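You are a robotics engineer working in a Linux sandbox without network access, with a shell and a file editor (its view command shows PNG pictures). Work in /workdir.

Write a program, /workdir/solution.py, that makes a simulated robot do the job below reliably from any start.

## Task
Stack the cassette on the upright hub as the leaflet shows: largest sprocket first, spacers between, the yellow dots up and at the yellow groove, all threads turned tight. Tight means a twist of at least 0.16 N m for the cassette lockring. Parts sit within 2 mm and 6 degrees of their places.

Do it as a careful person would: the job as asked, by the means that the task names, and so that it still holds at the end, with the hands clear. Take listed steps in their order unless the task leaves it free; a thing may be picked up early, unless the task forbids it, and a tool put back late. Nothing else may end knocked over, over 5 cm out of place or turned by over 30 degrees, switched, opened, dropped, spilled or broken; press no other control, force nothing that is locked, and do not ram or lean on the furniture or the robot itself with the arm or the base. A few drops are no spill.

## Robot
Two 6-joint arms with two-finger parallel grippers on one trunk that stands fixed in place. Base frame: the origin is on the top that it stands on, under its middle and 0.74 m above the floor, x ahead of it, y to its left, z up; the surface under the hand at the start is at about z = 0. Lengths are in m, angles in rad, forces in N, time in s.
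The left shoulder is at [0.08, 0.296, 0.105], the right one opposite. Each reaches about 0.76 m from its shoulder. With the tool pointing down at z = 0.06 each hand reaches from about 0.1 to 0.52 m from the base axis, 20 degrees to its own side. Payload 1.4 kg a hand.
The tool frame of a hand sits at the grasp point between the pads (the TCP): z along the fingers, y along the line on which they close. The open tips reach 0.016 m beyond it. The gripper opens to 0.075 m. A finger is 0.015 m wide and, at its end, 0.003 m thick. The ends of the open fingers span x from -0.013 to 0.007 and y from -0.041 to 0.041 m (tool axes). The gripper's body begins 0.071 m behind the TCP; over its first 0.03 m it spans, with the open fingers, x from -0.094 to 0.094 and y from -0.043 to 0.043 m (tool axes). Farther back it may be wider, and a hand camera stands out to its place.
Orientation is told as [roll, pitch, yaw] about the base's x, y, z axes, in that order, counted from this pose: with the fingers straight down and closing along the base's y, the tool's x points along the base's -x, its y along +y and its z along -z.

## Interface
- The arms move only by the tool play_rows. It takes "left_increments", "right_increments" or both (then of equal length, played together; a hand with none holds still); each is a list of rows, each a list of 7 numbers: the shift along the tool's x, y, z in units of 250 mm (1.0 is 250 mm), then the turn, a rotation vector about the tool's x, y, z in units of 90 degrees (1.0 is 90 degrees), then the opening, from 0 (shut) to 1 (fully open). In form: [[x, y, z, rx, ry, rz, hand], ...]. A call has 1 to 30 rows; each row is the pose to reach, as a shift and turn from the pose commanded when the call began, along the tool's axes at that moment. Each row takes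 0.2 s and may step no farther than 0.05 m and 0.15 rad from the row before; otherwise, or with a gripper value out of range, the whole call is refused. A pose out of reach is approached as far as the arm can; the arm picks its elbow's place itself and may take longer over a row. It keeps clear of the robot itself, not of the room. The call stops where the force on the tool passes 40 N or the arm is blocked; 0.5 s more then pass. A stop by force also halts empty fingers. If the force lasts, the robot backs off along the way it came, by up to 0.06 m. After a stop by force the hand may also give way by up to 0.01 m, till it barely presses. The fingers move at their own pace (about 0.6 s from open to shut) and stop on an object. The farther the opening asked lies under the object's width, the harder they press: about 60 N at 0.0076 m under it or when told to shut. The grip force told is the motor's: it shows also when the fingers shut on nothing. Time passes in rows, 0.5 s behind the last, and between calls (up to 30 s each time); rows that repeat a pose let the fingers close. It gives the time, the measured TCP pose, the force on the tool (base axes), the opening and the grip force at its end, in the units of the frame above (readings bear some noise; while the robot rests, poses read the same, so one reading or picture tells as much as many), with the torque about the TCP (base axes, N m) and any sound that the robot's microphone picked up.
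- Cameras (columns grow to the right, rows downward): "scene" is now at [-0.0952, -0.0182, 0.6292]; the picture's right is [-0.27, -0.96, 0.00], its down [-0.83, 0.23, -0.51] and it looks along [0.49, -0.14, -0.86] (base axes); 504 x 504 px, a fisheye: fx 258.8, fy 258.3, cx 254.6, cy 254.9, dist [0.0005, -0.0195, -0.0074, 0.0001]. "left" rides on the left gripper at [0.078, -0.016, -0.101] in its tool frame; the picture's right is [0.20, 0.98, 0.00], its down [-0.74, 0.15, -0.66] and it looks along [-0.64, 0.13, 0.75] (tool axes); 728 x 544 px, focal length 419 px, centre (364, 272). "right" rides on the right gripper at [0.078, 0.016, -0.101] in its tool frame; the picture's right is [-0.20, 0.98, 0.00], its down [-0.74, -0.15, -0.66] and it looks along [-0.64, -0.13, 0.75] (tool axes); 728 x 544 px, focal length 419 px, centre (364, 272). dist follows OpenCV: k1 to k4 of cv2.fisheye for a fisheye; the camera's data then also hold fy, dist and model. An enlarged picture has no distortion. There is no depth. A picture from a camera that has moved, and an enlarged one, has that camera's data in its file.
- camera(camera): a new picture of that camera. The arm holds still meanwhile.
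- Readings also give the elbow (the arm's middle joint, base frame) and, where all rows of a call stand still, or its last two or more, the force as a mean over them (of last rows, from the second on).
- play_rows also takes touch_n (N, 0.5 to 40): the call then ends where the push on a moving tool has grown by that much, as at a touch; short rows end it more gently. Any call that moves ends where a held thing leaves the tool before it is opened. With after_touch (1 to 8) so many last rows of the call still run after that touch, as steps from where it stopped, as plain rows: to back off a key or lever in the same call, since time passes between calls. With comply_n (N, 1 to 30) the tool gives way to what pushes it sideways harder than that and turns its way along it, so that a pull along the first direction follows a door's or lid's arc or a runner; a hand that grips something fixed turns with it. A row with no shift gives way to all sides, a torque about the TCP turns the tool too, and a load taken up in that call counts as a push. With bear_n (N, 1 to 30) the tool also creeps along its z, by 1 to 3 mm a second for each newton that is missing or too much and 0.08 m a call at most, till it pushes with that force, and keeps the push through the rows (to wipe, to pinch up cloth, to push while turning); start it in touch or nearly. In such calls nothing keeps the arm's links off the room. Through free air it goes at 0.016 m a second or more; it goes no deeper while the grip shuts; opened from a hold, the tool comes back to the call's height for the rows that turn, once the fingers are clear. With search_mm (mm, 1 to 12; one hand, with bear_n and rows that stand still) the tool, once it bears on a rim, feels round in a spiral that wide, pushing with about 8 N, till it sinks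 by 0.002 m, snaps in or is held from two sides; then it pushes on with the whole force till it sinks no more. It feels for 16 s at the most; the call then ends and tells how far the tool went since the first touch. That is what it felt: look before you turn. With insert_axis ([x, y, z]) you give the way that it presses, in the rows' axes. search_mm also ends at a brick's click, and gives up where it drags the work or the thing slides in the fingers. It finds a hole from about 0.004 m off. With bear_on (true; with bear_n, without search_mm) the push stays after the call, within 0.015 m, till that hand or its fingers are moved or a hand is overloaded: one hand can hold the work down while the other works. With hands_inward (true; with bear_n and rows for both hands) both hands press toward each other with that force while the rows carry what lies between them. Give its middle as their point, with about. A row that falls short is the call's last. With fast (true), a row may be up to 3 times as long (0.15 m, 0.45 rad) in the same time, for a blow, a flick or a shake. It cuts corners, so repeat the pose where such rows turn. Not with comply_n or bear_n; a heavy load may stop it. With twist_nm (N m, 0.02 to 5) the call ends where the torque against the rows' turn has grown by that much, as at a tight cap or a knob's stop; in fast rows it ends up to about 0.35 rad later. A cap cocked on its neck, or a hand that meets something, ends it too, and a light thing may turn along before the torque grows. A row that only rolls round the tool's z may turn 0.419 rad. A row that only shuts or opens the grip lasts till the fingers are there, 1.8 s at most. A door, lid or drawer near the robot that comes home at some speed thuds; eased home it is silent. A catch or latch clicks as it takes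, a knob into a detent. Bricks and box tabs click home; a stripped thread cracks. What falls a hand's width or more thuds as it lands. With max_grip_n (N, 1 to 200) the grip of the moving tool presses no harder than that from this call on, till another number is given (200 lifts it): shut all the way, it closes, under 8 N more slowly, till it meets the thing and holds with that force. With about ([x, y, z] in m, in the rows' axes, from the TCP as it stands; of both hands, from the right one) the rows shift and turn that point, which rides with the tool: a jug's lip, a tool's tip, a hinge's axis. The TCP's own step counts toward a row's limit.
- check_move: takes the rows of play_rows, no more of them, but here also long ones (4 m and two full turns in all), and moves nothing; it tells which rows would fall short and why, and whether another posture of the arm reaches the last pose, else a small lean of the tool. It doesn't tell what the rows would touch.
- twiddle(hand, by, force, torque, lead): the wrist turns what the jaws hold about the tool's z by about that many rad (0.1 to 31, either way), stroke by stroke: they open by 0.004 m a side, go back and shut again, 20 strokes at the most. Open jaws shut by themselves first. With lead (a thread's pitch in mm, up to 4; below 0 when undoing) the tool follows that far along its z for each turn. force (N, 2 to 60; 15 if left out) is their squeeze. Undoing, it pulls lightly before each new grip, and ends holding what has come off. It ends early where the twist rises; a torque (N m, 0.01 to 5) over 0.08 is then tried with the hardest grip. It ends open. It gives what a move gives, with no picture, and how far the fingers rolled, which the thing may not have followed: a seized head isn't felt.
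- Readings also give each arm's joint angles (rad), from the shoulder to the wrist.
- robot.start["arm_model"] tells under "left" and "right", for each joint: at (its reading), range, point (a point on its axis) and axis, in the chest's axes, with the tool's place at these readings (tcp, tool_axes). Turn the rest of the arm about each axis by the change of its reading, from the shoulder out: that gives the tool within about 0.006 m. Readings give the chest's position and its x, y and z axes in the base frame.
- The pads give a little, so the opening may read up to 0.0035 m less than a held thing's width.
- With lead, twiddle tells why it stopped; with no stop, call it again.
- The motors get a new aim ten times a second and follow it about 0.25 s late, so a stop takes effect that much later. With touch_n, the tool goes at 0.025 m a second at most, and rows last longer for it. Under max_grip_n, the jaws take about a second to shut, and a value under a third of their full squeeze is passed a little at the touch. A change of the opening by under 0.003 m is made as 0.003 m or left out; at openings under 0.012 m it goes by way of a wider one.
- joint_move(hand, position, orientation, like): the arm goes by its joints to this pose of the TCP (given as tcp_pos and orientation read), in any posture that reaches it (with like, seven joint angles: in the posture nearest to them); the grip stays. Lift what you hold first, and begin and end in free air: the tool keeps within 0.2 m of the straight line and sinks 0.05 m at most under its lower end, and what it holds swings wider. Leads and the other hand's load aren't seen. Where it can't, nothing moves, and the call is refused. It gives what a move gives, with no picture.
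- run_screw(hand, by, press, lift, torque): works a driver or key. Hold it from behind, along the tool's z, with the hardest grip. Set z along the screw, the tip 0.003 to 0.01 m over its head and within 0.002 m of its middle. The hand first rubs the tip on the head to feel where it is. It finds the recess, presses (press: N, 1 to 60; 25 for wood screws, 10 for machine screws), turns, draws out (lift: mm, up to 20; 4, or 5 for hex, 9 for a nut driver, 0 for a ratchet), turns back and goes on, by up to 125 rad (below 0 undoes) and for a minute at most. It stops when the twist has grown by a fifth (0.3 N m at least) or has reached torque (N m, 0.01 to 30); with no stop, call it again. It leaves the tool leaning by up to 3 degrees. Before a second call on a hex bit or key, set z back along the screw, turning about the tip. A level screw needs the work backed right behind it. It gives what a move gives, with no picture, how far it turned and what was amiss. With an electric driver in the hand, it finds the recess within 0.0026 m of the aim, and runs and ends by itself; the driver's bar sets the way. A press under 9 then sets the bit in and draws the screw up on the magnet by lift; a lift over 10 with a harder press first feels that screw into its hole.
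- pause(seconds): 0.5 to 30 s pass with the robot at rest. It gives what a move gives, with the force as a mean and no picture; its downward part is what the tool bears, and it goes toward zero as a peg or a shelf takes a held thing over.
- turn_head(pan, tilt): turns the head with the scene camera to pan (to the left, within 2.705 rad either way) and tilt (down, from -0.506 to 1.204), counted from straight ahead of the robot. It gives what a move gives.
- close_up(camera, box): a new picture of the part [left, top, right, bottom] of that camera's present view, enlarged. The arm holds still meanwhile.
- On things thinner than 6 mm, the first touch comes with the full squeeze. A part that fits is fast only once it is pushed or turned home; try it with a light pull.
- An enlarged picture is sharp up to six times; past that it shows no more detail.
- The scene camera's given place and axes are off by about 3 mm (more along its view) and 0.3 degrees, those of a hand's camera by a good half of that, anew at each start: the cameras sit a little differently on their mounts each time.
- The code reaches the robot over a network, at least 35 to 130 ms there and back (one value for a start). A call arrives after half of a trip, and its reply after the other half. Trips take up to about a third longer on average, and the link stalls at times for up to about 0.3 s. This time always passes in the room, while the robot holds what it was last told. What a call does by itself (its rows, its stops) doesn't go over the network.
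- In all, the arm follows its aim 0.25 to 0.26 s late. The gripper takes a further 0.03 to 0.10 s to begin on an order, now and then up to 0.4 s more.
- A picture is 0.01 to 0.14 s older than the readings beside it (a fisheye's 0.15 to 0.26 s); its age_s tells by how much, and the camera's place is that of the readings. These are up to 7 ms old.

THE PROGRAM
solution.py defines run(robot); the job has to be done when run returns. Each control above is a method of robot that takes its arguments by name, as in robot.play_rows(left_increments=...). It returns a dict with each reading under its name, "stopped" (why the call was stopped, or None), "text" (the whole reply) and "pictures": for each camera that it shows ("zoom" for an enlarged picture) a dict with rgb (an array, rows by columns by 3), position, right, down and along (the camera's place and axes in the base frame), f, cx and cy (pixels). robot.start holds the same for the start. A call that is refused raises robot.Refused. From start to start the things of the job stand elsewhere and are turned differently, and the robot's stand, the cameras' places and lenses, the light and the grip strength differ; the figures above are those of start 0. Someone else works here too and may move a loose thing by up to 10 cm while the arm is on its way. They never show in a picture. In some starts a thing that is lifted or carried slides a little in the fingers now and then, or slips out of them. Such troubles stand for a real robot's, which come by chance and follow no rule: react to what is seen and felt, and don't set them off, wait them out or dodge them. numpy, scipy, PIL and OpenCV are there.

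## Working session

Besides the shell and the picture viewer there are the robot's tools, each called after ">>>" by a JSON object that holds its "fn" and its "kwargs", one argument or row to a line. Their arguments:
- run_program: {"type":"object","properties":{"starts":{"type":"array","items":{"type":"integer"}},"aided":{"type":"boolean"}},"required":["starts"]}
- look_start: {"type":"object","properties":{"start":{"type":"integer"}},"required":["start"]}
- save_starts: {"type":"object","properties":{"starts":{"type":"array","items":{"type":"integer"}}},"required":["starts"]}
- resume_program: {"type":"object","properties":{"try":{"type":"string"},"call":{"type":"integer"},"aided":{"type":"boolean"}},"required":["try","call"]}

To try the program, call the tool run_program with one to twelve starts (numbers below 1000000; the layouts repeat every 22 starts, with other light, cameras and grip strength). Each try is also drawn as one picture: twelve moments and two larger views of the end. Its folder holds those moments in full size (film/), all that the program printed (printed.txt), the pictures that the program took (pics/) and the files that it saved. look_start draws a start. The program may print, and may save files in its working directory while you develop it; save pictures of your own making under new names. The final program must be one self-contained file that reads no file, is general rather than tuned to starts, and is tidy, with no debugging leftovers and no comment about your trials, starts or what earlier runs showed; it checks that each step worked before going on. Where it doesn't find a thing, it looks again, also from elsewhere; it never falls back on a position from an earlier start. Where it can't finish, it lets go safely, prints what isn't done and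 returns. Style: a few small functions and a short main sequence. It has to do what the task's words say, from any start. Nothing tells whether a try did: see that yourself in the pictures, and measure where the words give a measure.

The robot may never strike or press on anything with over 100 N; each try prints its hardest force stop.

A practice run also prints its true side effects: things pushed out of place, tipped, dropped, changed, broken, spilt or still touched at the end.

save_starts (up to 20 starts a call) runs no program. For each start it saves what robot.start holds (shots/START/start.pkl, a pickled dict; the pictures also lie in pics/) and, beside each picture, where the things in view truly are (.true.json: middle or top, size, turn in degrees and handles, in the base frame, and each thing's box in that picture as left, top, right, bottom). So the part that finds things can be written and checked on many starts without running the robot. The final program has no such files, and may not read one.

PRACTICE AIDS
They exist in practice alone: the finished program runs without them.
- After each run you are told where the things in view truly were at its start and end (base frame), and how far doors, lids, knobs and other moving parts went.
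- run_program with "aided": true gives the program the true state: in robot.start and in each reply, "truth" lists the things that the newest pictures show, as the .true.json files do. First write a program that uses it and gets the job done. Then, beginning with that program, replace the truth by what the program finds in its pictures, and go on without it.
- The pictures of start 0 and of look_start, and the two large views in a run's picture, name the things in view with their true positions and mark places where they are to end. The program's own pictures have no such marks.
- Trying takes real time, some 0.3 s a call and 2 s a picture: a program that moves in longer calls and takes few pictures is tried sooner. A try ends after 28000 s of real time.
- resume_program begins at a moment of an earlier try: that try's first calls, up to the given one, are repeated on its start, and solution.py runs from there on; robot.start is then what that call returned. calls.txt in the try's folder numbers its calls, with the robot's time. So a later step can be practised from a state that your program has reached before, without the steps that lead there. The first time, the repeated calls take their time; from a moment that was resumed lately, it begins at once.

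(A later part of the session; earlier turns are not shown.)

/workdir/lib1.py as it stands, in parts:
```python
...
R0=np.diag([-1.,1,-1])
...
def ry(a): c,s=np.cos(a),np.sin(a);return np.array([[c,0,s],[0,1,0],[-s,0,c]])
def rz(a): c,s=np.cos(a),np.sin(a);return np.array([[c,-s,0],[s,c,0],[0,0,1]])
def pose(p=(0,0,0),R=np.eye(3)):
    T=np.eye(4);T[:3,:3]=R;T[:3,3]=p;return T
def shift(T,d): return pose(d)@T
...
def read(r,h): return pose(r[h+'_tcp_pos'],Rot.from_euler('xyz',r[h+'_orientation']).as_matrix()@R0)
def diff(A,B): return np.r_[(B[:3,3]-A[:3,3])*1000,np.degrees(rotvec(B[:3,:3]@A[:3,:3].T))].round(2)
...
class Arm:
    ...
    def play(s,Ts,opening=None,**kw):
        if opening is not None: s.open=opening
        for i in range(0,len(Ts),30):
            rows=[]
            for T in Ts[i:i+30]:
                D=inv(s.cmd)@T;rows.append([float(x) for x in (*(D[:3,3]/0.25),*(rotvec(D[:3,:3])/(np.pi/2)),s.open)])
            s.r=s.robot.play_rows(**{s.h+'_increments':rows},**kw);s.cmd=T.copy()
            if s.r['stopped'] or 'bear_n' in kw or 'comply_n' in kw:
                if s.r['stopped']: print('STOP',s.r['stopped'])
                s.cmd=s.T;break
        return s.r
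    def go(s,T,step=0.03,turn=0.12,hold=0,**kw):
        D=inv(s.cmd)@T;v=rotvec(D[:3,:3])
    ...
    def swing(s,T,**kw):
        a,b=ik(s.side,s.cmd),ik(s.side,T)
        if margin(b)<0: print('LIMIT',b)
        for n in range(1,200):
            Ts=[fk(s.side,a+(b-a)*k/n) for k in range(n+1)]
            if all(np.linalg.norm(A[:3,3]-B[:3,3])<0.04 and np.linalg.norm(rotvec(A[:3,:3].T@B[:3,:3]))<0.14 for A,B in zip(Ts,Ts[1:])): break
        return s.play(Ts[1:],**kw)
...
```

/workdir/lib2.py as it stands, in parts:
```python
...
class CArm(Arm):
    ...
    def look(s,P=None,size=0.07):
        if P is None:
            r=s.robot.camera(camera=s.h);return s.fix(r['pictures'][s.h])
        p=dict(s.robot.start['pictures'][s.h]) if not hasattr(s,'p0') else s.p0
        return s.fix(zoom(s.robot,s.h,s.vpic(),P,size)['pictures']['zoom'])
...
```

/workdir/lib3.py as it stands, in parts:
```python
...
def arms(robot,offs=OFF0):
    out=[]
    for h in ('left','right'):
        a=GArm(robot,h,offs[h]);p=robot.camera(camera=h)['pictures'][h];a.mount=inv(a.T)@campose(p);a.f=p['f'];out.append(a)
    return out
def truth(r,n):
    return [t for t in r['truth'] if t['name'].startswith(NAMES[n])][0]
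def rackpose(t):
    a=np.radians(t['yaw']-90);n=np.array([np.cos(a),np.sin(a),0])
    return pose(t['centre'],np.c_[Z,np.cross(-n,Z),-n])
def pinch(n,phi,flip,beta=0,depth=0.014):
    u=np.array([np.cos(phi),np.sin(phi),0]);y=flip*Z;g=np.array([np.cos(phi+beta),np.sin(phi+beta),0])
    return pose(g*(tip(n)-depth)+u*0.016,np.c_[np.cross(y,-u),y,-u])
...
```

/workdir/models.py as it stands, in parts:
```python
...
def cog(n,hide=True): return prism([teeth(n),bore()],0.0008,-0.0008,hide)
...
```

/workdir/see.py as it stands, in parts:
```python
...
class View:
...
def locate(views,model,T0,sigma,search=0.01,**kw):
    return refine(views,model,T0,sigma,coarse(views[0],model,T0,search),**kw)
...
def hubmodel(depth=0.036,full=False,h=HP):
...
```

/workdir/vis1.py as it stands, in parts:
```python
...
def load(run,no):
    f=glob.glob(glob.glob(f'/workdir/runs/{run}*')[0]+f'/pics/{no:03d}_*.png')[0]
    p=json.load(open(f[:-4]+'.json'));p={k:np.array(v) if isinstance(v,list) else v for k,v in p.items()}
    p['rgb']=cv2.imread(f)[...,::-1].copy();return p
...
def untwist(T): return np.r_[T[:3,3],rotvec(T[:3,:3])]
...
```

View /workdir/tmp/a.png

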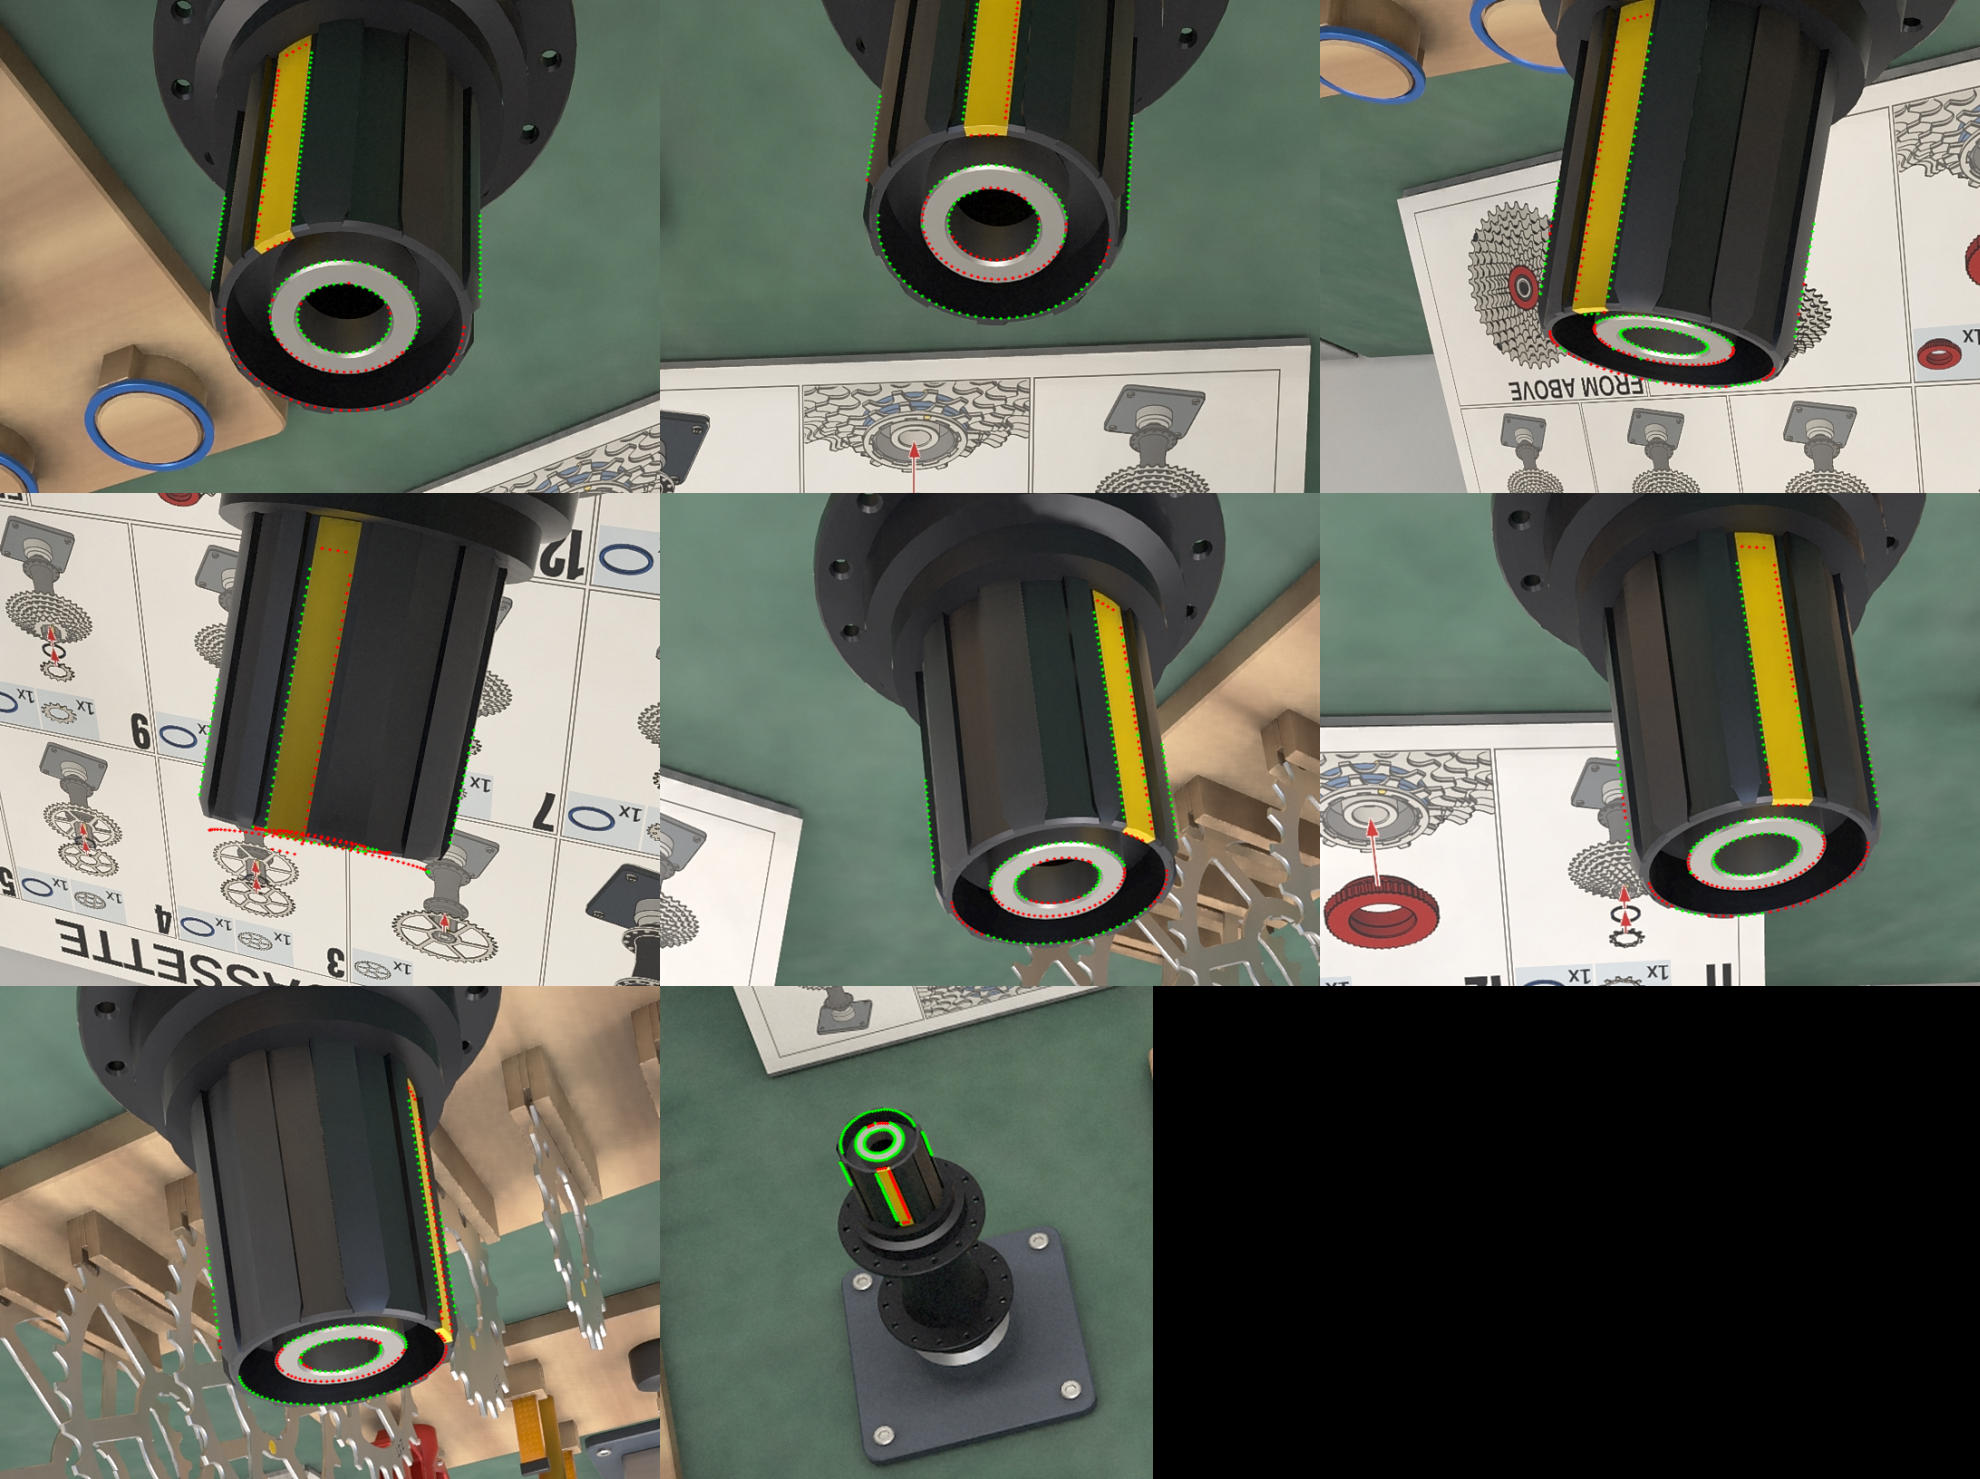

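```bash
cd /workdir && cat > tmp/l1.py <<'E'
import sys; sys.path.insert(0,'/workdir')
from lib1 import *
for a,s in enumerate((0,9)):
    log=pickle.load(open(f'runs/012_start{s}/log.pkl','rb'))
    for b,h in enumerate(('left','right')):
        l=[x for x in log if x[0]==h];qc=np.array([x[1] for x in l]);qm=np.array([x[2] for x in l])
        o=[]
        for j in range(6):
            dq=np.r_[0,np.diff(qm[:,j])]*1000;lag=(qc-qm)[:,j]*1000
            o.append(f'{lag[dq>1.5].mean():5.1f}({lag[dq>1.5].std():.1f}) {lag[dq<-1.5].mean():5.1f}({lag[dq<-1.5].std():.1f})')
        print(s,h[0],' | '.join(o))
        if s==0 and b==1:
            for i in range(24,45): print((1000*(qc[i]-qc[i-1])).round(1),(1000*(qm[i]-qm[i-1])).round(1),(1000*(qc-qm)[i]).round(1))
E
python tmp/l1.py
```

```text
0 l  -2.6(5.9)  -3.3(2.7) |   0.6(4.5)   0.9(2.6) |   0.6(3.1)  -1.4(3.5) |  -1.6(7.4)   0.1(7.6) |   4.2(5.7)   2.9(5.2) |  -1.5(3.9)   1.7(5.1)
0 r   1.0(2.4)  -2.5(2.9) |   1.9(2.8)  -3.2(3.2) |   0.6(3.0)  -1.7(4.4) |   1.1(3.2)  -0.9(2.7) |   1.3(4.2)  -1.7(4.1) |   1.4(3.2)  -1.9(1.8)
[-5.9 -8.3  1.9 -8.  -1.1  6.7] [-3.6 -1.5 -0.  -3.   0.5  5.3] [ 0.3 -4.7  1.  -0.5 -1.4 -1.4]
[-5.6 -7.8  1.8 -7.6 -1.   6.3] [-3.1 -9.6  3.6 -9.1 -2.3  2.6] [-2.2 -2.9 -0.8  1.  -0.1  2.4]
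[-5.3 -7.5  1.7 -7.2 -1.   6. ] [-2.5 -6.5  2.1 -4.6 -5.7  5.9] [-5.1 -3.9 -1.2 -1.6  4.6  2.5]
[ 7.5  8.  -5.7 -2.3 -1.1  9. ] [ 3.  -0.3 -0.1 -4.2  1.9  4.1] [-0.6  4.4 -6.8  0.3  1.6  7.5]
[ 7.1  7.6 -5.4 -2.2 -1.   8.6] [ 1.8  6.3 -4.1 -3.9  2.5 15.1] [ 4.8  5.7 -8.2  2.  -2.   0.9]
[ 6.8  7.3 -5.1 -2.1 -1.   8.1] [ 9.7  9.4 -9.6  1.6  0.2  6.7] [ 1.9  3.6 -3.7 -1.7 -3.1  2.3]
[ 0.4 -0.9  1.4 -0.3 -6.4 -3.9] [ 1.6 -1.1  0.7 -1.9 -7.2  1.1] [ 0.7  3.8 -3.  -0.1 -2.3 -2.7]
[ 0.4 -0.9  1.3 -0.3 -6.1 -3.7] [ 1.5  2.9 -1.9  1.3 -7.9 -3. ] [-0.4 -0.   0.2 -1.7 -0.4 -3.5]
[ 0.4 -0.9  1.3 -0.3 -5.8 -3.5] [-4.   0.1  0.3 -0.3  3.2 -5.1] [ 4.  -1.   1.2 -1.6 -9.3 -1.9]
[-4.6 -4.3 -4.2  2.9 -6.4 -3.4] [ 0.6 -1.3 -1.   0.9 -9.4 -6.5] [-1.2 -3.9 -2.   0.3 -6.4  1.2]
[-4.3 -4.1 -4.   2.7 -6.1 -3.2] [-3.1 -6.3 -5.2  1.4 -7.  -2.5] [-2.4 -1.7 -0.7  1.7 -5.5  0.5]
[-4.1 -3.9 -3.8  2.6 -5.8 -3. ] [-4.2 -0.8 -1.7  3.1 -6.9  1.5] [-2.4 -4.8 -2.8  1.1 -4.3 -4.1]
[ 1.  -4.6  0.4  3.8 -4.3  1.3] [ 0.8 -0.5 -6.9  7.  -4.4 -2.8] [-2.2 -8.9  4.5 -2.  -4.3 -0. ]
[ 0.9 -4.4  0.4  3.6 -4.1  1.2] [-0.6 -5.5  1.5  0.4 -6.9  5.2] [-0.7 -7.7  3.4  1.2 -1.5 -4. ]
[ 0.9 -4.1  0.4  3.5 -3.9  1.1] [-1.3 -6.   2.1  1.9 -0.6  0.5] [ 1.4 -5.8  1.7  2.7 -4.7 -3.3]
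[ 0.3  1.6 -1.7  3.  -4.5 -3.1] [ 2.1  1.7 -1.7  7.  -8.2 -2.9] [-0.4 -5.8  1.6 -1.3 -1.1 -3.5]
[ 0.3  1.5 -1.7  2.9 -4.3 -2.9] [-1.7  0.  -2.2  2.3 -1.1 -1.5] [ 1.7 -4.3  2.1 -0.8 -4.3 -5. ]
[ 0.3  1.5 -1.6  2.7 -4.1 -2.8] [  5.5  -1.4   0.8   2.9 -12.1   0.6] [-3.5 -1.5 -0.2 -0.9  3.7 -8.3]
[ 0.2 -3.1  1.6  1.3  0.4 -1. ] [-1.1 -0.4 -0.1  0.4  0.6 -0.9] [-2.3 -4.2  1.5  0.   3.6 -8.4]
[ 0.2 -3.   1.5  1.3  0.4 -0.9] [-1.2 -0.5 -2.3  6.6  3.7 -5. ] [-1.  -6.7  5.3 -5.3  0.3 -4.3]
[ 0.1 -2.8  1.5  1.2  0.4 -0.9] [-1.6 -1.9  1.5 -1.7  1.7 -3.2] [ 0.8 -7.6  5.2 -2.3 -1.1 -2. ]
9 l  -1.8(6.7)  -2.7(4.2) |  -0.5(3.5)   0.6(3.3) |   0.5(3.4)  -2.0(3.4) |   0.8(6.5)   0.4(7.5) |  -0.3(7.5)   3.5(4.9) |  -0.4(4.3)  -0.7(4.0)
9 r   0.7(2.2)  -1.5(2.7) |   1.0(3.1)  -2.3(1.4) |  -0.5(2.8)  -2.3(3.3) |   0.2(2.7)  -1.1(2.6) |   1.3(3.5)  -0.4(2.6) |   1.6(2.8)  -2.7(2.2)
```

```bash
cd /workdir && cat > solution.py <<'E'
import sys; sys.path.insert(0,'/workdir')
from see import *
def run(robot):
    arm=Arm(robot,'right');T=pose([0.3,-0.1,0.22],rz(0.6)@ry(-0.6)@R0)
    arm.swing(T);out=[]
    def log(m): out.append(f'{m} {arm.r["time"]} {diff(T,arm.cmd)[:3]} {diff(arm.cmd,arm.T)} {arm.F}')
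    log('start')
    for i in range(4): arm.play([arm.cmd]);log('hold1')
    for i in range(2): arm.play([arm.cmd]*10);log('hold10')
    for i in range(2): arm.r=robot.pause(seconds=2);log('pause')
    for i in range(8): arm.go(shift(arm.cmd,[0,0,-0.0005]));log('down .5')
    for i in range(5): arm.go(shift(arm.cmd,[0,0,-0.003]),step=0.0005);log('down 3 slow')
    for i in range(5): arm.go(shift(arm.cmd,[0,0,-0.003]));log('down 3')
    for i in range(5): arm.go(shift(arm.cmd,[0,0,-0.003]),touch_n=10);log('down 3 touch')
    for i in range(10): arm.go(shift(arm.cmd,[0,0.0004,0]));log('y .4')
    open('o.txt','w').write('\n'.join(out))
E
```

```text
(no output)
```

>>> {"fn": "run_program", "kwargs": {
  "starts": [0]
}}

```text
start 0: the program ran to its end; ended at 49 s after 42 calls; force stops 0; side effects: none; picture: runs/013_start0/film.png
truly, at the start (base frame, m): thirty six tooth sprocket middle [0.486, 0.287, 0.086], turned 95.0 degrees; thirty two tooth sprocket middle [0.448, 0.283, 0.078], turned 95.0 degrees; sprocket spacer middle [0.42, -0.158, 0.027], turned -95.0 degrees; twenty eight tooth sprocket middle [0.41, 0.28, 0.07], turned 95.0 degrees; sprocket spacer middle [0.414, -0.229, 0.027], turned -95.0 degrees; twenty four tooth sprocket middle [0.372, 0.277, 0.062], turned 95.0 degrees; sprocket spacer middle [0.408, -0.301, 0.027], turned -95.0 degrees; twenty one tooth sprocket middle [0.333, 0.274, 0.056], turned 95.0 degrees; sprocket spacer middle [0.402, -0.373, 0.027], turned -95.0 degrees; eighteen tooth sprocket middle [0.295, 0.27, 0.05], turned 95.0 degrees; sixteen tooth sprocket middle [0.257, 0.267, 0.046], turned 95.0 degrees; fourteen tooth sprocket middle [0.273, -0.086, 0.025], turned -95.0 degrees; sprocket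 spacer middle [0.341, -0.26, 0.027], turned -95.0 degrees; twelve tooth sprocket middle [0.266, -0.175, 0.025], turned -95.0 degrees; sprocket spacer middle [0.335, -0.331, 0.027], turned -95.0 degrees; eleven tooth sprocket middle [0.259, -0.26, 0.026], turned -95.0 degrees
truly, at the end (base frame, m): thirty six tooth sprocket middle [0.486, 0.287, 0.086], turned 95.0 degrees; sprocket spacer middle [0.425, -0.086, 0.027], turned -95.0 degrees; thirty two tooth sprocket middle [0.448, 0.283, 0.078], turned 95.0 degrees; sprocket spacer middle [0.42, -0.158, 0.027], turned -95.0 degrees; twenty eight tooth sprocket middle [0.41, 0.28, 0.07], turned 95.0 degrees; sprocket spacer middle [0.414, -0.229, 0.027], turned -95.0 degrees; twenty four tooth sprocket middle [0.372, 0.277, 0.062], turned 95.0 degrees; twenty one tooth sprocket middle [0.333, 0.274, 0.056], turned 95.0 degrees; eighteen tooth sprocket middle [0.295, 0.27, 0.05], turned 95.0 degrees; sprocket spacer middle [0.353, -0.116, 0.027], turned -95.0 degrees; sixteen tooth sprocket middle [0.257, 0.267, 0.046], turned 95.0 degrees; sprocket spacer middle [0.347, -0.188, 0.027], turned -95.0 degrees; fourteen tooth sprocket middle [0.273, -0.086, 0.025], turned -95.0 degrees; twelve tooth sprocket middle [0.266, -0.175, 0.025], turned -95.0 degrees; eleven tooth sprocket middle [0.259, -0.26, 0.026], turned -95.0 degrees; cassette lockring middle [0.252, -0.345, 0.025], turned -95.0 degrees
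```

```bash
cd /workdir && cat runs/013_start0/o.txt
```

```text
start 2.0 [ 0. -0. -0.] [-0.    1.    0.7   0.1   0.28  0.28] [1.8 0.5 0.5]
hold1 2.8 [ 0. -0. -0.] [-0.    1.    0.6   0.1   0.28  0.28] [0.3 0.3 0.6]
hold1 3.7 [ 0. -0. -0.] [-0.    1.    0.6   0.1   0.28  0.28] [0.8 0.4 0.6]
hold1 4.5 [ 0. -0. -0.] [-0.    1.    0.6   0.1   0.28  0.28] [0.6 0.3 0.2]
hold1 5.3 [ 0. -0. -0.] [-0.    1.    0.6   0.1   0.28  0.28] [-0.1  0.8  1.7]
hold10 8.0 [ 0. -0. -0.] [-0.    1.    0.6   0.1   0.28  0.22] [ 0.7  0.2 -0.1]
hold10 10.6 [ 0. -0. -0.] [-0.1   1.    0.6   0.03  0.37  0.16] [ 1.1 -0.1  0.6]
pause 13.2 [ 0. -0. -0.] [-0.1   1.    0.5   0.03  0.37  0.16] [-0.2  1.   0.3]
pause 15.9 [ 0. -0. -0.] [-0.1   0.9   0.5   0.03  0.37  0.16] [0.2 0.6 0.2]
down .5 16.7 [ 0.  -0.  -0.5] [-0.1   0.9   1.    0.03  0.37  0.16] [1.  0.5 0.8]
down .5 17.5 [ 0. -0. -1.] [-0.6   0.8   0.1  -0.08  0.36  0.21] [-0.7  1.2  0.1]
down .5 18.4 [ 0.  -0.  -1.5] [-0.7   0.8   0.6  -0.08  0.36  0.1 ] [ 0.1 -0.2  1. ]
down .5 19.2 [-0. -0. -2.] [-0.2  -0.2   0.2  -0.03  0.46  0.05] [0.8 1.4 1.9]
down .5 20.1 [-0.  -0.  -2.5] [-0.9   0.7  -0.4  -0.14  0.46  0.21] [2.  1.  2.1]
down .5 20.9 [-0. -0. -3.] [-0.6   0.3   0.   -0.14  0.46  0.1 ] [ 0.5  0.2 -0.2]
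down .5 21.7 [-0.  -0.  -3.5] [-0.2   0.6   0.2  -0.14  0.46  0.04] [0.4 1.1 0.6]
down .5 22.6 [-0. -0. -4.] [-0.2   0.6   0.7  -0.14  0.46  0.04] [ 1.1 -0.4  0.3]
down 3 slow 24.4 [-0. -0. -7.] [-0.5   1.1   0.4   0.    0.42  0.1 ] [ 0.7 -0.1  0.6]
down 3 slow 26.4 [ -0.  -0. -10.] [-0.1   0.3   0.7  -0.08  0.36  0.04] [ 0.9  0.  -0.5]
down 3 slow 28.4 [ -0.  -0. -13.] [-0.2   0.8  -0.5  -0.08  0.36  0.04] [0.3 0.7 0.6]
down 3 slow 30.5 [ -0.  -0. -16.] [-0.1   0.4  -0.9  -0.1   0.49  0.01] [ 0.8 -0.4  0.1]
down 3 slow 32.5 [ -0.  -0. -19.] [ 0.   -0.2  -0.3  -0.1   0.49 -0.04] [ 0.4 -0.3  0.7]
down 3 33.3 [ -0.  -0. -22.] [ 0.5  -0.1  -0.1  -0.03  0.46 -0.01] [0.8 1.9 2.7]
down 3 34.1 [ -0.  -0. -25.] [-0.1   0.5  -0.8  -0.13  0.53  0.07] [0.5 0.8 0.4]
down 3 35.0 [ -0.  -0. -28.] [ 0.3   0.3  -0.8  -0.13  0.53  0.07] [0.7 0.7 0.5]
down 3 35.8 [ -0.  -0. -31.] [ 0.    0.9  -0.6  -0.13  0.53  0.07] [ 1.3  0.7 -0.1]
down 3 36.6 [ -0.  -0. -34.] [ 0.2   0.7  -0.4  -0.13  0.53  0.07] [0.6 0.2 0.3]
down 3 touch 37.5 [ -0.  -0. -37.] [ 0.1   0.6  -0.3  -0.13  0.53  0.07] [1.3 1.4 0.1]
down 3 touch 38.3 [ -0.  -0. -40.] [ 0.1   0.3  -0.2  -0.04  0.39 -0.04] [-0.5 -0.2  0.3]
down 3 touch 39.1 [ -0.  -0. -43.] [-0.4   0.6  -0.5  -0.14  0.46  0.04] [3.  1.1 1.9]
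down 3 touch 40.0 [ -0.  -0. -46.] [-0.4   0.5  -0.6  -0.14  0.46  0.04] [0.  0.7 0.8]
down 3 touch 40.8 [ -0.  -0. -49.] [ 0.2   0.7  -0.2  -0.14  0.46 -0.08] [ 0.6  0.2 -0.1]
y .4 41.6 [ -0.    0.4 -49. ] [ 0.2   0.2  -0.2  -0.14  0.46 -0.08] [1.  0.5 0.9]
y .4 42.4 [ -0.    0.8 -49. ] [ 0.2  -0.2  -0.2  -0.14  0.46 -0.08] [-0.2  0.   1. ]
y .4 43.3 [ -0.    1.2 -49. ] [ 0.2   0.   -0.6  -0.04  0.39  0.07] [0.4 0.3 0.8]
y .4 44.1 [ -0.    1.6 -49. ] [ 0.2  -0.4  -0.6  -0.04  0.39  0.07] [ 0.6 -0.2  1.1]
y .4 44.9 [ -0.   2. -49.] [ 0.2  -0.8  -0.6  -0.04  0.39  0.07] [0.3 0.7 0.4]
y .4 45.8 [ -0.    2.4 -49. ] [-0.1  -0.8  -0.6  -0.04  0.39  0.07] [-0.1 -0.7  0.5]
y .4 46.6 [ -0.    2.8 -49. ] [-0.1  -1.2  -0.6  -0.04  0.39  0.07] [0.6 0.  0.8]
y .4 47.4 [ -0.    3.2 -49. ] [-0.5  -1.3  -0.5  -0.04  0.39  0.07] [ 0.4  0.1 -0.1]
y .4 48.3 [ -0.    3.6 -49. ] [-0.5  -1.7  -0.5  -0.04  0.39  0.07] [-0.6 -0.4 -0.7]
y .4 49.1 [ -0.   4. -49.] [-0.7  -0.8  -0.4  -0.04  0.39  0.07] [ 0.5 -0.3 -0.4]
```

```bash
cd /workdir
cat > solution.py <<'E'
import sys; sys.path.insert(0,'/workdir')
from see import *
def run(robot):
    L,R=arms(robot);out=open('o.txt','w')
    P=rackpose(truth(robot.start,16));G=pinch(16,0,-1);hub=np.array([0.3072,0.0654,0.1622]);H=pose(hub,rz(np.pi))
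    L.sw(shift(P@G,[-0.02,0,0.07]),opening=0.3);L.to(shift(P@G,[0,0,0.03]))
    L.to(shift(P@G,[-0.002,0,0]),step=0.01);L.st(shift(P@G,[-0.002,0,0]),tol=1)
    L.play([L.cmd]*3,opening=0)
    L.to(shift(L.aim,[0,0,0.03]),step=0.01)
    T=pose(hub+[0,0,0.07]+rz(1.2)@[-0.02,0,0],rz(1.2)@ry(-0.62)@R0)
    R.sw(pose([0.3,-0.2,0.2],ry(-0.5)@R0));R.sw(T);R.to(T,hold=5)
    hr=pose([.3128,.064,.1636],rz(np.pi));R.look()
    v=View(R.look(hr[:3,3],0.09));HR,i=locate([v],hubmodel(full=True),hr,[.005,.005,.005,.005,.005,.02]);print(HR,i['inl'],file=out)
    L.to(shift(L.aim,[-0.01,0,0.05]));
    L.sw(shift(H@G,[0,0,0.06]));L.to(shift(H@G,[0,0,0.008]),step=0.01)
    D=[HR@inv(H)]
    def measure(m):
        v=View(R.look(hr[:3,3],0.09));T,i=locate([v],[('any',cog(16))],D[0]@L.P@inv(G),[.005,.005,.005,.05,.05,.05],search=0.006)
        D[0]=T@G@inv(L.P);print(m,L.r['time'],untwist(inv(HR)@T)*[1e3,1e3,1e3,57,57,57],i['inl'],'lag',diff(L.aim,L.P)[:3],'F',L.F,file=out);return T
    def at(x,y,z,yaw): return inv(D[0])@HR@pose(np.array([x,y,z])/1000,rz(np.radians(yaw)))@G
    np.set_printoptions(precision=2)
    measure('first')
    for x,y,yaw in ((0,0,0),(0,1,0),(0,2,0),(-1.5,0,0),(1.5,0,0),(0,0,-4),(0,0,-9),(0,0,0)):
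        L.to(at(x,y,4,yaw),step=0.004);measure('up');L.st(at(x,y,2.5,yaw));measure(f'over {x} {y} {yaw}')
        for z in (2.5,2.5,2.5):
            L.to(shift(L.aim,[0,0,-z/1000]),step=0.001);measure('   down')
    L.to(shift(L.aim,[0,0,-0.02]),step=0.002);measure('   down')
    L.play([L.cmd]*3,opening=0.12);measure('open')
    L.go(L.cmd@pose([0,0,-0.025]),step=0.003);R.look(hr[:3,3],0.12);print(L.r['text'],file=out)
    out.close()
E
```

```text
(no output)
```

>>> {"fn": "run_program", "kwargs": {
  "starts": [0],
  "aided": true
}}

```text
start 0: the program ran to its end; ended at 148 s after 146 calls; force stops 8, the hardest at 56 N; side effects: none; picture: runs/014_start0/film.png
truly, at the start (base frame, m): thirty six tooth sprocket middle [0.486, 0.287, 0.086], turned 95.0 degrees; thirty two tooth sprocket middle [0.448, 0.283, 0.078], turned 95.0 degrees; sprocket spacer middle [0.42, -0.158, 0.027], turned -95.0 degrees; twenty eight tooth sprocket middle [0.41, 0.28, 0.07], turned 95.0 degrees; sprocket spacer middle [0.414, -0.229, 0.027], turned -95.0 degrees; twenty four tooth sprocket middle [0.372, 0.277, 0.062], turned 95.0 degrees; sprocket spacer middle [0.408, -0.301, 0.027], turned -95.0 degrees; twenty one tooth sprocket middle [0.333, 0.274, 0.056], turned 95.0 degrees; sprocket spacer middle [0.402, -0.373, 0.027], turned -95.0 degrees; eighteen tooth sprocket middle [0.295, 0.27, 0.05], turned 95.0 degrees; sixteen tooth sprocket middle [0.257, 0.267, 0.046], turned 95.0 degrees; fourteen tooth sprocket middle [0.273, -0.086, 0.025], turned -95.0 degrees; sprocket spacer middle [0.341, -0.26, 0.027], turned -95.0 degrees; twelve tooth sprocket middle [0.266, -0.175, 0.025], turned -95.0 degrees; sprocket spacer middle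 [0.335, -0.331, 0.027], turned -95.0 degrees; eleven tooth sprocket middle [0.259, -0.26, 0.026], turned -95.0 degrees
truly, at the end (base frame, m): thirty six tooth sprocket middle [0.49, 0.289, 0.086], turned 95.0 degrees; thirty two tooth sprocket middle [0.452, 0.286, 0.078], turned 95.0 degrees; twenty eight tooth sprocket middle [0.411, 0.283, 0.071], turned 95.0 degrees; twenty four tooth sprocket middle [0.374, 0.279, 0.063], turned 95.0 degrees; twenty one tooth sprocket middle [0.337, 0.277, 0.056], turned 95.0 degrees; eighteen tooth sprocket middle [0.298, 0.273, 0.05], turned 95.0 degrees; fourteen tooth sprocket middle [0.273, -0.086, 0.025], turned -95.0 degrees; twelve tooth sprocket middle [0.266, -0.175, 0.025], turned -95.0 degrees; eleven tooth sprocket middle [0.259, -0.26, 0.026], turned -95.0 degrees; cassette lockring middle [0.252, -0.345, 0.025], turned -95.0 degrees; sprocket board middle [0.374, 0.28, 0.014], turned -85.0 degrees; spacer board middle [0.334, -0.223, 0.015], turned -95.0 degrees; cassette leaflet middle [0.617, -0.059, 0.133], turned -86.0 degrees; small pedal bearing middle [0.225, 0.469, 0.023], turned -90.0 degrees; amber reflector middle [0.35, 0.473, 0.039], turned -90.0 degrees; dust cap middle [0.285, 0.495, 0.022], turned -90.0 degrees
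37  0.7   0.27]
LIMIT -0.8336417832975398 [-1.19  0.2   1.18  2.36  0.7   0.27]
LIMIT -2.4972058617350874 [-1.22 -0.13  2.9  -1.13  1.17 -1.55]
LIMIT -2.548065337023576 [-1.16  0.24  1.13  2.24  0.74  0.39]
LIMIT -0.8354887508780737 [-1.18  0.25  1.12  2.37  0.75  0.26]
LIMIT -0.9461408889431935 [-1.19  0.26  1.12  2.48  0.75  0.15]
LIMIT -1.0432853143385672 [-1.2   0.26  1.14  2.58  0.74  0.06]
LIMIT -1.1267918054110946 [-1.2   0.26  1.17  2.66  0.73 -0.03]
LIMIT -1.2005280286440856 [-1.21  0.25  1.21  2.74  0.7  -0.11]
LIMIT -1.1966587318105169 [-1.21  0.24  1.22  2.72  0.7  -0.11]
LIMIT -1.1851233584818122 [-1.21  0.24  1.24  2.71  0.7  -0.11]
LIMIT -1.1736911848007785 [-1.21  0.24  1.25  2.7   0.7  -0.11]
LIMIT -2.2487442210851163 [-1.27 -0.29  2.92 -0.95  1.18 -1.59]
STOP stopped in row 4 (left hand): the force on the tool passed its limit at 42 N (the readings are from after the stop); the commanded pose is now the measured one
STOP stopped in row 1 (left hand): the force on the tool passed its limit at 43 N (the readings are from after the stop); the commanded pose is now the measured one
LIMIT -0.011510025560243609 [-1.05 -0.34  3.07 -1.06  0.73 -1.78]
STOP stopped in row 1 (left hand): the force on the tool passed its limit at 46 N (the readings are from after the stop); the commanded pose is now the measured one
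LIMIT -0.009643543526506981 [-1.05 -0.27  3.06 -1.14  0.74 -1.77]
STOP stopped in row 1 (left hand): the force on the tool passed its limit at 56 N (the readings are from after the stop); the commanded pose is now the measured one
LIMIT -0.009643543526506981 [-1.05 -0.27  3.06 -1.14  0.74 -1.77]
STOP stopped in row 1 (left hand): the force on the tool passed its limit at 42 N (the readings are from after the stop); the commanded pose is now the measured one
LIMIT -0.009643543526506981 [-1.05 -0.27  3.06 -1.14  0.74 -1.77]
LIMIT -0.0011588595130582746 [-1.02 -0.2   3.06 -1.14  0.73 -1.75]
LIMIT -0.005879287017577894 [-1.02 -0.18  3.06 -1.17  0.73 -1.75]
STOP stopped in row 1 (left hand): the force on the tool passed its limit at 50 N (the readings are from after the stop); the commanded pose is now the measured one
STOP stopped in row 1 (left hand): the force on the tool passed its limit at 40 N (the readings are from after the stop); the commanded pose is now the measured one
STOP stopped in row 1 (left hand): the force on the tool passed its limit at 54 N (the readings are from after the stop); the commanded pose is now the measured one
```

```bash
cd /workdir && head -60 runs/014_start0/o.txt
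```

```text
[[-1.     -0.0045  0.0074  0.3122]
 [ 0.0045 -1.     -0.0051  0.065 ]
 [ 0.0074 -0.005   1.      0.1638]
 [ 0.      0.      0.      1.    ]] 0.92
first 22.0 [ -24.69 -162.57  -50.49 -122.5   -24.37  -78.12] 0.8 lag [ 47.86 162.88 -25.56] F [-4.8 -2.9 -1.3]
up 23.2 [ -27.69 -165.54  -48.67 -121.83  -23.76  -79.71] 0.78 lag [ 50.18 167.15 -16.91] F [-6.5 -2.9 -1.2]
over 0 0 0 34.0 [ 9.7  32.63  6.09 -3.6   2.22 -8.27] 0.16 lag [  43.59 -161.69 -174.78] F [ 0.3 -0.2 -2.7]
   down 35.4 [12.17 31.05 15.35 -3.1   2.22 -8.22] 0.17 lag [  45.65 -159.98 -171.29] F [ 0.5 -1.1 -0.9]
   down 36.8 [14.77 25.49 18.69 -3.01  1.22 -6.31] 0.22 lag [  47.14 -158.7  -166.72] F [-0.3 -0.2 -0.4]
   down 38.2 [17.11 24.35 23.48 -0.31  3.63 -6.82] 0.26 lag [  49.51 -156.61 -163.72] F [-0.8 -0.9 -1.3]
up 52.4 [ -51.55 -204.37  -20.38 -130.55  -35.35  -71.6 ] 0.37 lag [ 74.13 201.15   8.32] F [ 0.   0.3 -0.7]
over 0 1 0 62.0 [ -5.47 -15.5   -3.42  -0.52   1.29   3.3 ] 0.31 lag [  85.49 -141.73 -235.75] F [-5.7 27.3 -2.4]
   down 63.4 [ -5.34 -15.17  -3.19  -0.91   1.06   3.32] 0.3 lag [  85.7  -141.55 -233.35] F [-9.3 23.9 -2.6]
   down 64.8 [ -5.37 -15.3   -3.23  -1.06   0.93   3.29] 0.29 lag [  85.82 -141.48 -230.76] F [-9.8 22.4 -2.8]
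   down 66.2 [ -6.28 -17.12  -4.81  -1.23   1.33   3.09] 0.3 lag [  85.96 -141.11 -228.26] F [-12.6  23.4  -2.4]
up 67.8 [ -8.44 -33.83 -13.31  -8.51  -2.25   4.12] 0.25 lag [0. 0. 0.] F [0.  0.9 0. ]
over 0 2 0 73.4 [ -1.   -15.09  -4.86  -3.6   -0.54   2.64] 0.26 lag [ 29.31  65.76 -71.99] F [-6.  19.1 -8.6]
   down 74.8 [ -0.83 -14.67  -4.48  -3.73   0.55   3.27] 0.29 lag [ 29.29  65.9  -69.59] F [-6.2 20.9 -7.4]
   down 76.2 [ -1.01 -14.93  -4.73  -3.82   0.75   3.39] 0.28 lag [ 29.18  65.94 -67.2 ] F [-7.  21.8 -6.7]
   down 77.6 [ -0.58 -14.39  -4.34  -3.07   1.43   3.1 ] 0.28 lag [ 29.17  65.98 -64.89] F [-5.6 21.8 -7.3]
up 82.6 [ -1.18 -17.14  -4.22  -1.75  -0.36   2.23] 0.3 lag [ 0.81 14.41 -9.11] F [-6.2  6.9 -1.2]
over -1.5 0 0 88.0 [ -3.17 -18.68  -6.84  -3.04   1.24   3.87] 0.3 lag [  6.75  43.3  -29.39] F [-22.   19.6  -4.4]
   down 89.4 [ -3.6  -19.64  -7.55  -2.94   1.83   3.85] 0.3 lag [  6.73  43.55 -27.2 ] F [-22.   20.2  -1.3]
   down 90.8 [ -4.   -20.25  -8.18  -3.04   2.3    4.05] 0.28 lag [  6.71  43.6  -24.8 ] F [-22.3  20.2  -0.8]
   down 92.2 [ -5.04 -21.26  -9.85  -4.71   3.12   4.97] 0.33 lag [  6.69  43.55 -22.41] F [-22.1  19.9  -1.2]
up 94.7 [ -2.36 -17.74  -6.52  -4.23  -1.85   3.58] 0.27 lag [  4.98  15.03 -14.38] F [ 0.2  5.5 -4.2]
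over 1.5 0 0 100.4 [ 3.79 -0.4   6.62 -0.94  0.23  1.04] 0.29 lag [-1.75 -7.13  4.13] F [-0.3  0.9 -0.2]
   down 101.8 [ 3.62 -1.4   5.99 -1.4   0.89  2.24] 0.29 lag [-1.47 -7.11  5.25] F [ 0.7  1.1 -0.3]
   down 103.2 [ 4.13 -0.96  6.88 -2.69  0.14  2.96] 0.24 lag [-1.57 -7.9   5.58] F [-0.6  0.1  0. ]
   down 104.6 [ 1.73 -3.9   4.21 -3.19  0.68  2.34] 0.36 lag [-1.27 -7.88  5.01] F [-0.3  0.9  0.7]
up 106.1 [ 3.68  2.52  8.16  1.56 -0.34 -4.12] 0.28 lag [-2.29 -0.17  1.47] F [-6.9  4.8  2.8]
over 0 0 -4 111.2 [ 2.34  0.6   9.12  0.03  0.83 -3.96] 0.27 lag [-13.04  -1.24  25.36] F [-31.7  15.7   4.8]
   down 112.8 [ 3.41  2.66  8.25  1.28  2.   -4.74] 0.28 lag [-13.06  -1.2   27.57] F [-33.3  16.    4.4]
   down 114.2 [ 4.25  3.83 11.26  1.59  3.24 -4.72] 0.25 lag [-13.18  -1.27  29.97] F [-32.4  15.6   4.6]
   down 115.6 [ 4.53  5.92 12.27  0.92  4.33 -4.71] 0.24 lag [-13.2   -1.21  32.38] F [-31.4  15.9   5.9]
up 117.8 [  9.35   6.03  14.69   3.17   1.08 -11.36] 0.25 lag [-5.22 -2.35  9.99] F [-9.2  5.4 -1.1]
over 0 0 -9 123.9 [  8.71   4.82  14.15   2.56   2.49 -10.83] 0.25 lag [-15.94  -2.44  27.32] F [-0.9  0.  -0.9]
   down 125.3 [  8.88   4.63  13.46   2.12   1.25 -10.45] 0.29 lag [-15.85  -2.44  29.82] F [-2.1 -0.4 -1. ]
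   down 126.7 [  8.35   3.86  12.86   1.81   1.64 -10.91] 0.26 lag [-15.85  -2.44  32.32] F [-1.9  0.3 -0.9]
   down 128.1 [  8.39   3.8   12.99   2.35   1.72 -10.91] 0.25 lag [-15.85  -2.44  34.82] F [-2.1  1.5 -0.8]
up 130.5 [24.71  7.96 34.    7.39  2.61 -4.09] 0.35 lag [-17.17   2.3   29.85] F [ 0.8 -0.8 -2.2]
over 0 0 0 136.7 [ 9.21  1.31 14.95  5.24  3.09  0.03] 0.29 lag [-9.2   2.24 17.36] F [-31.4  13.6   5. ]
   down 138.1 [ 7.54 -1.95 12.5   3.89  2.82  1.65] 0.31 lag [-9.1   2.16 18.58] F [-31.1  13.4   5.3]
   down 139.5 [ 7.37 -1.76 12.66  4.    2.67  2.15] 0.28 lag [-9.32  2.23 21.06] F [-28.7  12.6   6. ]
   down 140.9 [ 3.52 -1.08 10.53  4.04  3.68  0.82] 0.27 lag [-9.24  2.17 23.26] F [-32.4  14.5   6.5]
   down 144.0 [ 0.84 -1.33 11.07  7.86  5.81 -1.61] 0.28 lag [-9.66  2.38 41.33] F [-28.1  11.    8.6]
open 145.6 [ 2.39 -1.96 11.82  9.29  5.77 -0.04] 0.24 lag [-9.81  4.17 44.84] F [-28.3  12.7   8.7]
time: 148.2
left_tcp_pos: [0.2677, 0.0599, 0.1178]
left_orientation: [-1.474, 0.129, 1.438]
left_wrist_force: [0.5, -1.1, 1.4]
left_ft_torque: [-0.01, 0.03, 0.02]
left_gripper_width: 0.0092
left_gripper_force: 0.1
left_joint angles: [1.292, -0.119, 0.0, 3.009, -1.091, 2.707, 1.909]
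left_elbow: [0.057, 0.3111, 0.367]
right_tcp_pos: [0.309, 0.0457, 0.2325]
right_orientation: [-0.077, -0.607, 1.346]
right_wrist_force: [-0.4, -0.2, 0.4]
right_ft_torque: [-0.01, 0.05, -0.01]
```

```bash
cd /workdir && python - <<'E'
s=open('lib1.py').read()
s=s.replace("""                s.cmd=s.T;break
""","""                s.cmd=s.T;break
            if np.linalg.norm(diff(s.cmd,s.T)[:3])>15: print(s.r['text'][:400]);raise RuntimeError('short')
""")
open('lib1.py','w').write(s)
s=open('solution.py').read()
s=s.replace("T=pose(hub+[0,0,0.07]+rz(1.2)@[-0.02,0,0],rz(1.2)@ry(-0.62)@R0)","T=pose(hub+[0,0,0.07]+rz(1.3)@[-0.09,0,0],rz(1.3)@ry(-0.6)@R0)")
s=s.replace("L.sw(shift(H@G,[0,0,0.06]))","L.sw(shift(H@G,[0,0,0.04]))").replace("L.to(shift(L.aim,[-0.01,0,0.05]));","L.to(shift(L.aim,[-0.01,0,0.05]));L.sw(shift(H@G,[0,0.06,0.07]))")
open('solution.py','w').write(s)
E
```

```text
(no output)
```

>>> {"fn": "run_program", "kwargs": {
  "starts": [0],
  "aided": true
}}

```text
start 0: the program crashed; ended at 109 s after 131 calls; force stops 0; side effects: cs cog is still touched; picture: runs/015_start0/film.png
truly, at the start (base frame, m): thirty six tooth sprocket middle [0.486, 0.287, 0.086], turned 95.0 degrees; thirty two tooth sprocket middle [0.448, 0.283, 0.078], turned 95.0 degrees; sprocket spacer middle [0.42, -0.158, 0.027], turned -95.0 degrees; twenty eight tooth sprocket middle [0.41, 0.28, 0.07], turned 95.0 degrees; sprocket spacer middle [0.414, -0.229, 0.027], turned -95.0 degrees; twenty four tooth sprocket middle [0.372, 0.277, 0.062], turned 95.0 degrees; sprocket spacer middle [0.408, -0.301, 0.027], turned -95.0 degrees; twenty one tooth sprocket middle [0.333, 0.274, 0.056], turned 95.0 degrees; sprocket spacer middle [0.402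, -0.373, 0.027], turned -95.0 degrees; eighteen tooth sprocket middle [0.295, 0.27, 0.05], turned 95.0 degrees; sixteen tooth sprocket middle [0.257, 0.267, 0.046], turned 95.0 degrees; fourteen tooth sprocket middle [0.273, -0.086, 0.025], turned -95.0 degrees; sprocket spacer middle [0.341, -0.26, 0.027], turned -95.0 degrees; twelve tooth sprocket middle [0.266, -0.175, 0.025], turned -95.0 degrees; sprocket spacer middle [0.335, -0.331, 0.027], turned -95.0 degrees; eleven tooth sprocket middle [0.259, -0.26, 0.026], turned -95.0 degrees
truly, at the end (base frame, m): thirty six tooth sprocket middle [0.486, 0.287, 0.086], turned 95.0 degrees; thirty two tooth sprocket middle [0.448, 0.283, 0.078], turned 95.0 degrees; twenty eight tooth sprocket middle [0.41, 0.28, 0.07], turned 95.0 degrees; twenty four tooth sprocket middle [0.372, 0.277, 0.062], turned 95.0 degrees; twenty one tooth sprocket middle [0.333, 0.272, 0.057], turned 95.0 degrees; eighteen tooth sprocket middle [0.295, 0.27, 0.051], turned 95.0 degrees; sixteen tooth sprocket middle [0.309, 0.062, 0.166], turned -92.0 degrees; fourteen tooth sprocket middle [0.273, -0.086, 0.025], turned -95.0 degrees; twelve tooth sprocket middle [0.266, -0.175, 0.025], turned -95.0 degrees; eleven tooth sprocket middle [0.259, -0.26, 0.026], turned -95.0 degrees; cassette lockring middle [0.252, -0.345, 0.025], turned -95.0 degrees; sprocket board middle [0.371, 0.277, 0.014], turned -85.0 degrees; spacer board middle [0.334, -0.223, 0.015], turned -95.0 degrees; cassette leaflet middle [0.617, -0.059, 0.133], turned -86.0 degrees; amber reflector middle [0.35, 0.473, 0.039], turned -90.0 degrees
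time: 109.1
left_tcp_pos: [0.2758, 0.0596, 0.1603]
left_orientation: [-1.592, 0.043, 1.534]
left_wrist_force: [-1.3, 0.5, 5.1]
left_ft_torque: [0.14, -0.12, 0.02]
left_gripper_width: 0.0007
left_gripper_force: 59.2
left_joint angles: [1.309, -0.086, 0.0, 2.944, -1.363, 2.843, 1.545]
left_elbow: [0.0589, 0.3022, 0.3681]
right_tcp_pos: [0.292, -0.0197, 0.2323]
right_orientation: [-0.075, -0.59, 1.44
Traceback (most recent call last):
  File "solution.py", line 27, in run
    L.to(shift(L.aim,[0,0,-0.02]),step=0.002);measure('   down')
    ~~~~^^^^^^^^^^^^^^^^^^^^^^^^^^^^^^^^^^^^^
  File "/workdir/lib2.py", line 13, in to
    def to(s,T,**kw): return s.go(s.toread(T),**kw)
                             ~~~~^^^^^^^^^^^^^^^^^^
  File "/workdir/lib1.py", line 66, in go
    return s.play(Ts,**kw)
           ~~~~~~^^^^^^^^^
  File "/workdir/lib1.py", line 58, in play
    if np.linalg.norm(diff(s.cmd,s.T)[:3])>15: print(s.r['text'][:400]);raise RuntimeError('short')
                                                                        ^^^^^^^^^^^^^^^^^^^^^^^^^^^
RuntimeError: short
```

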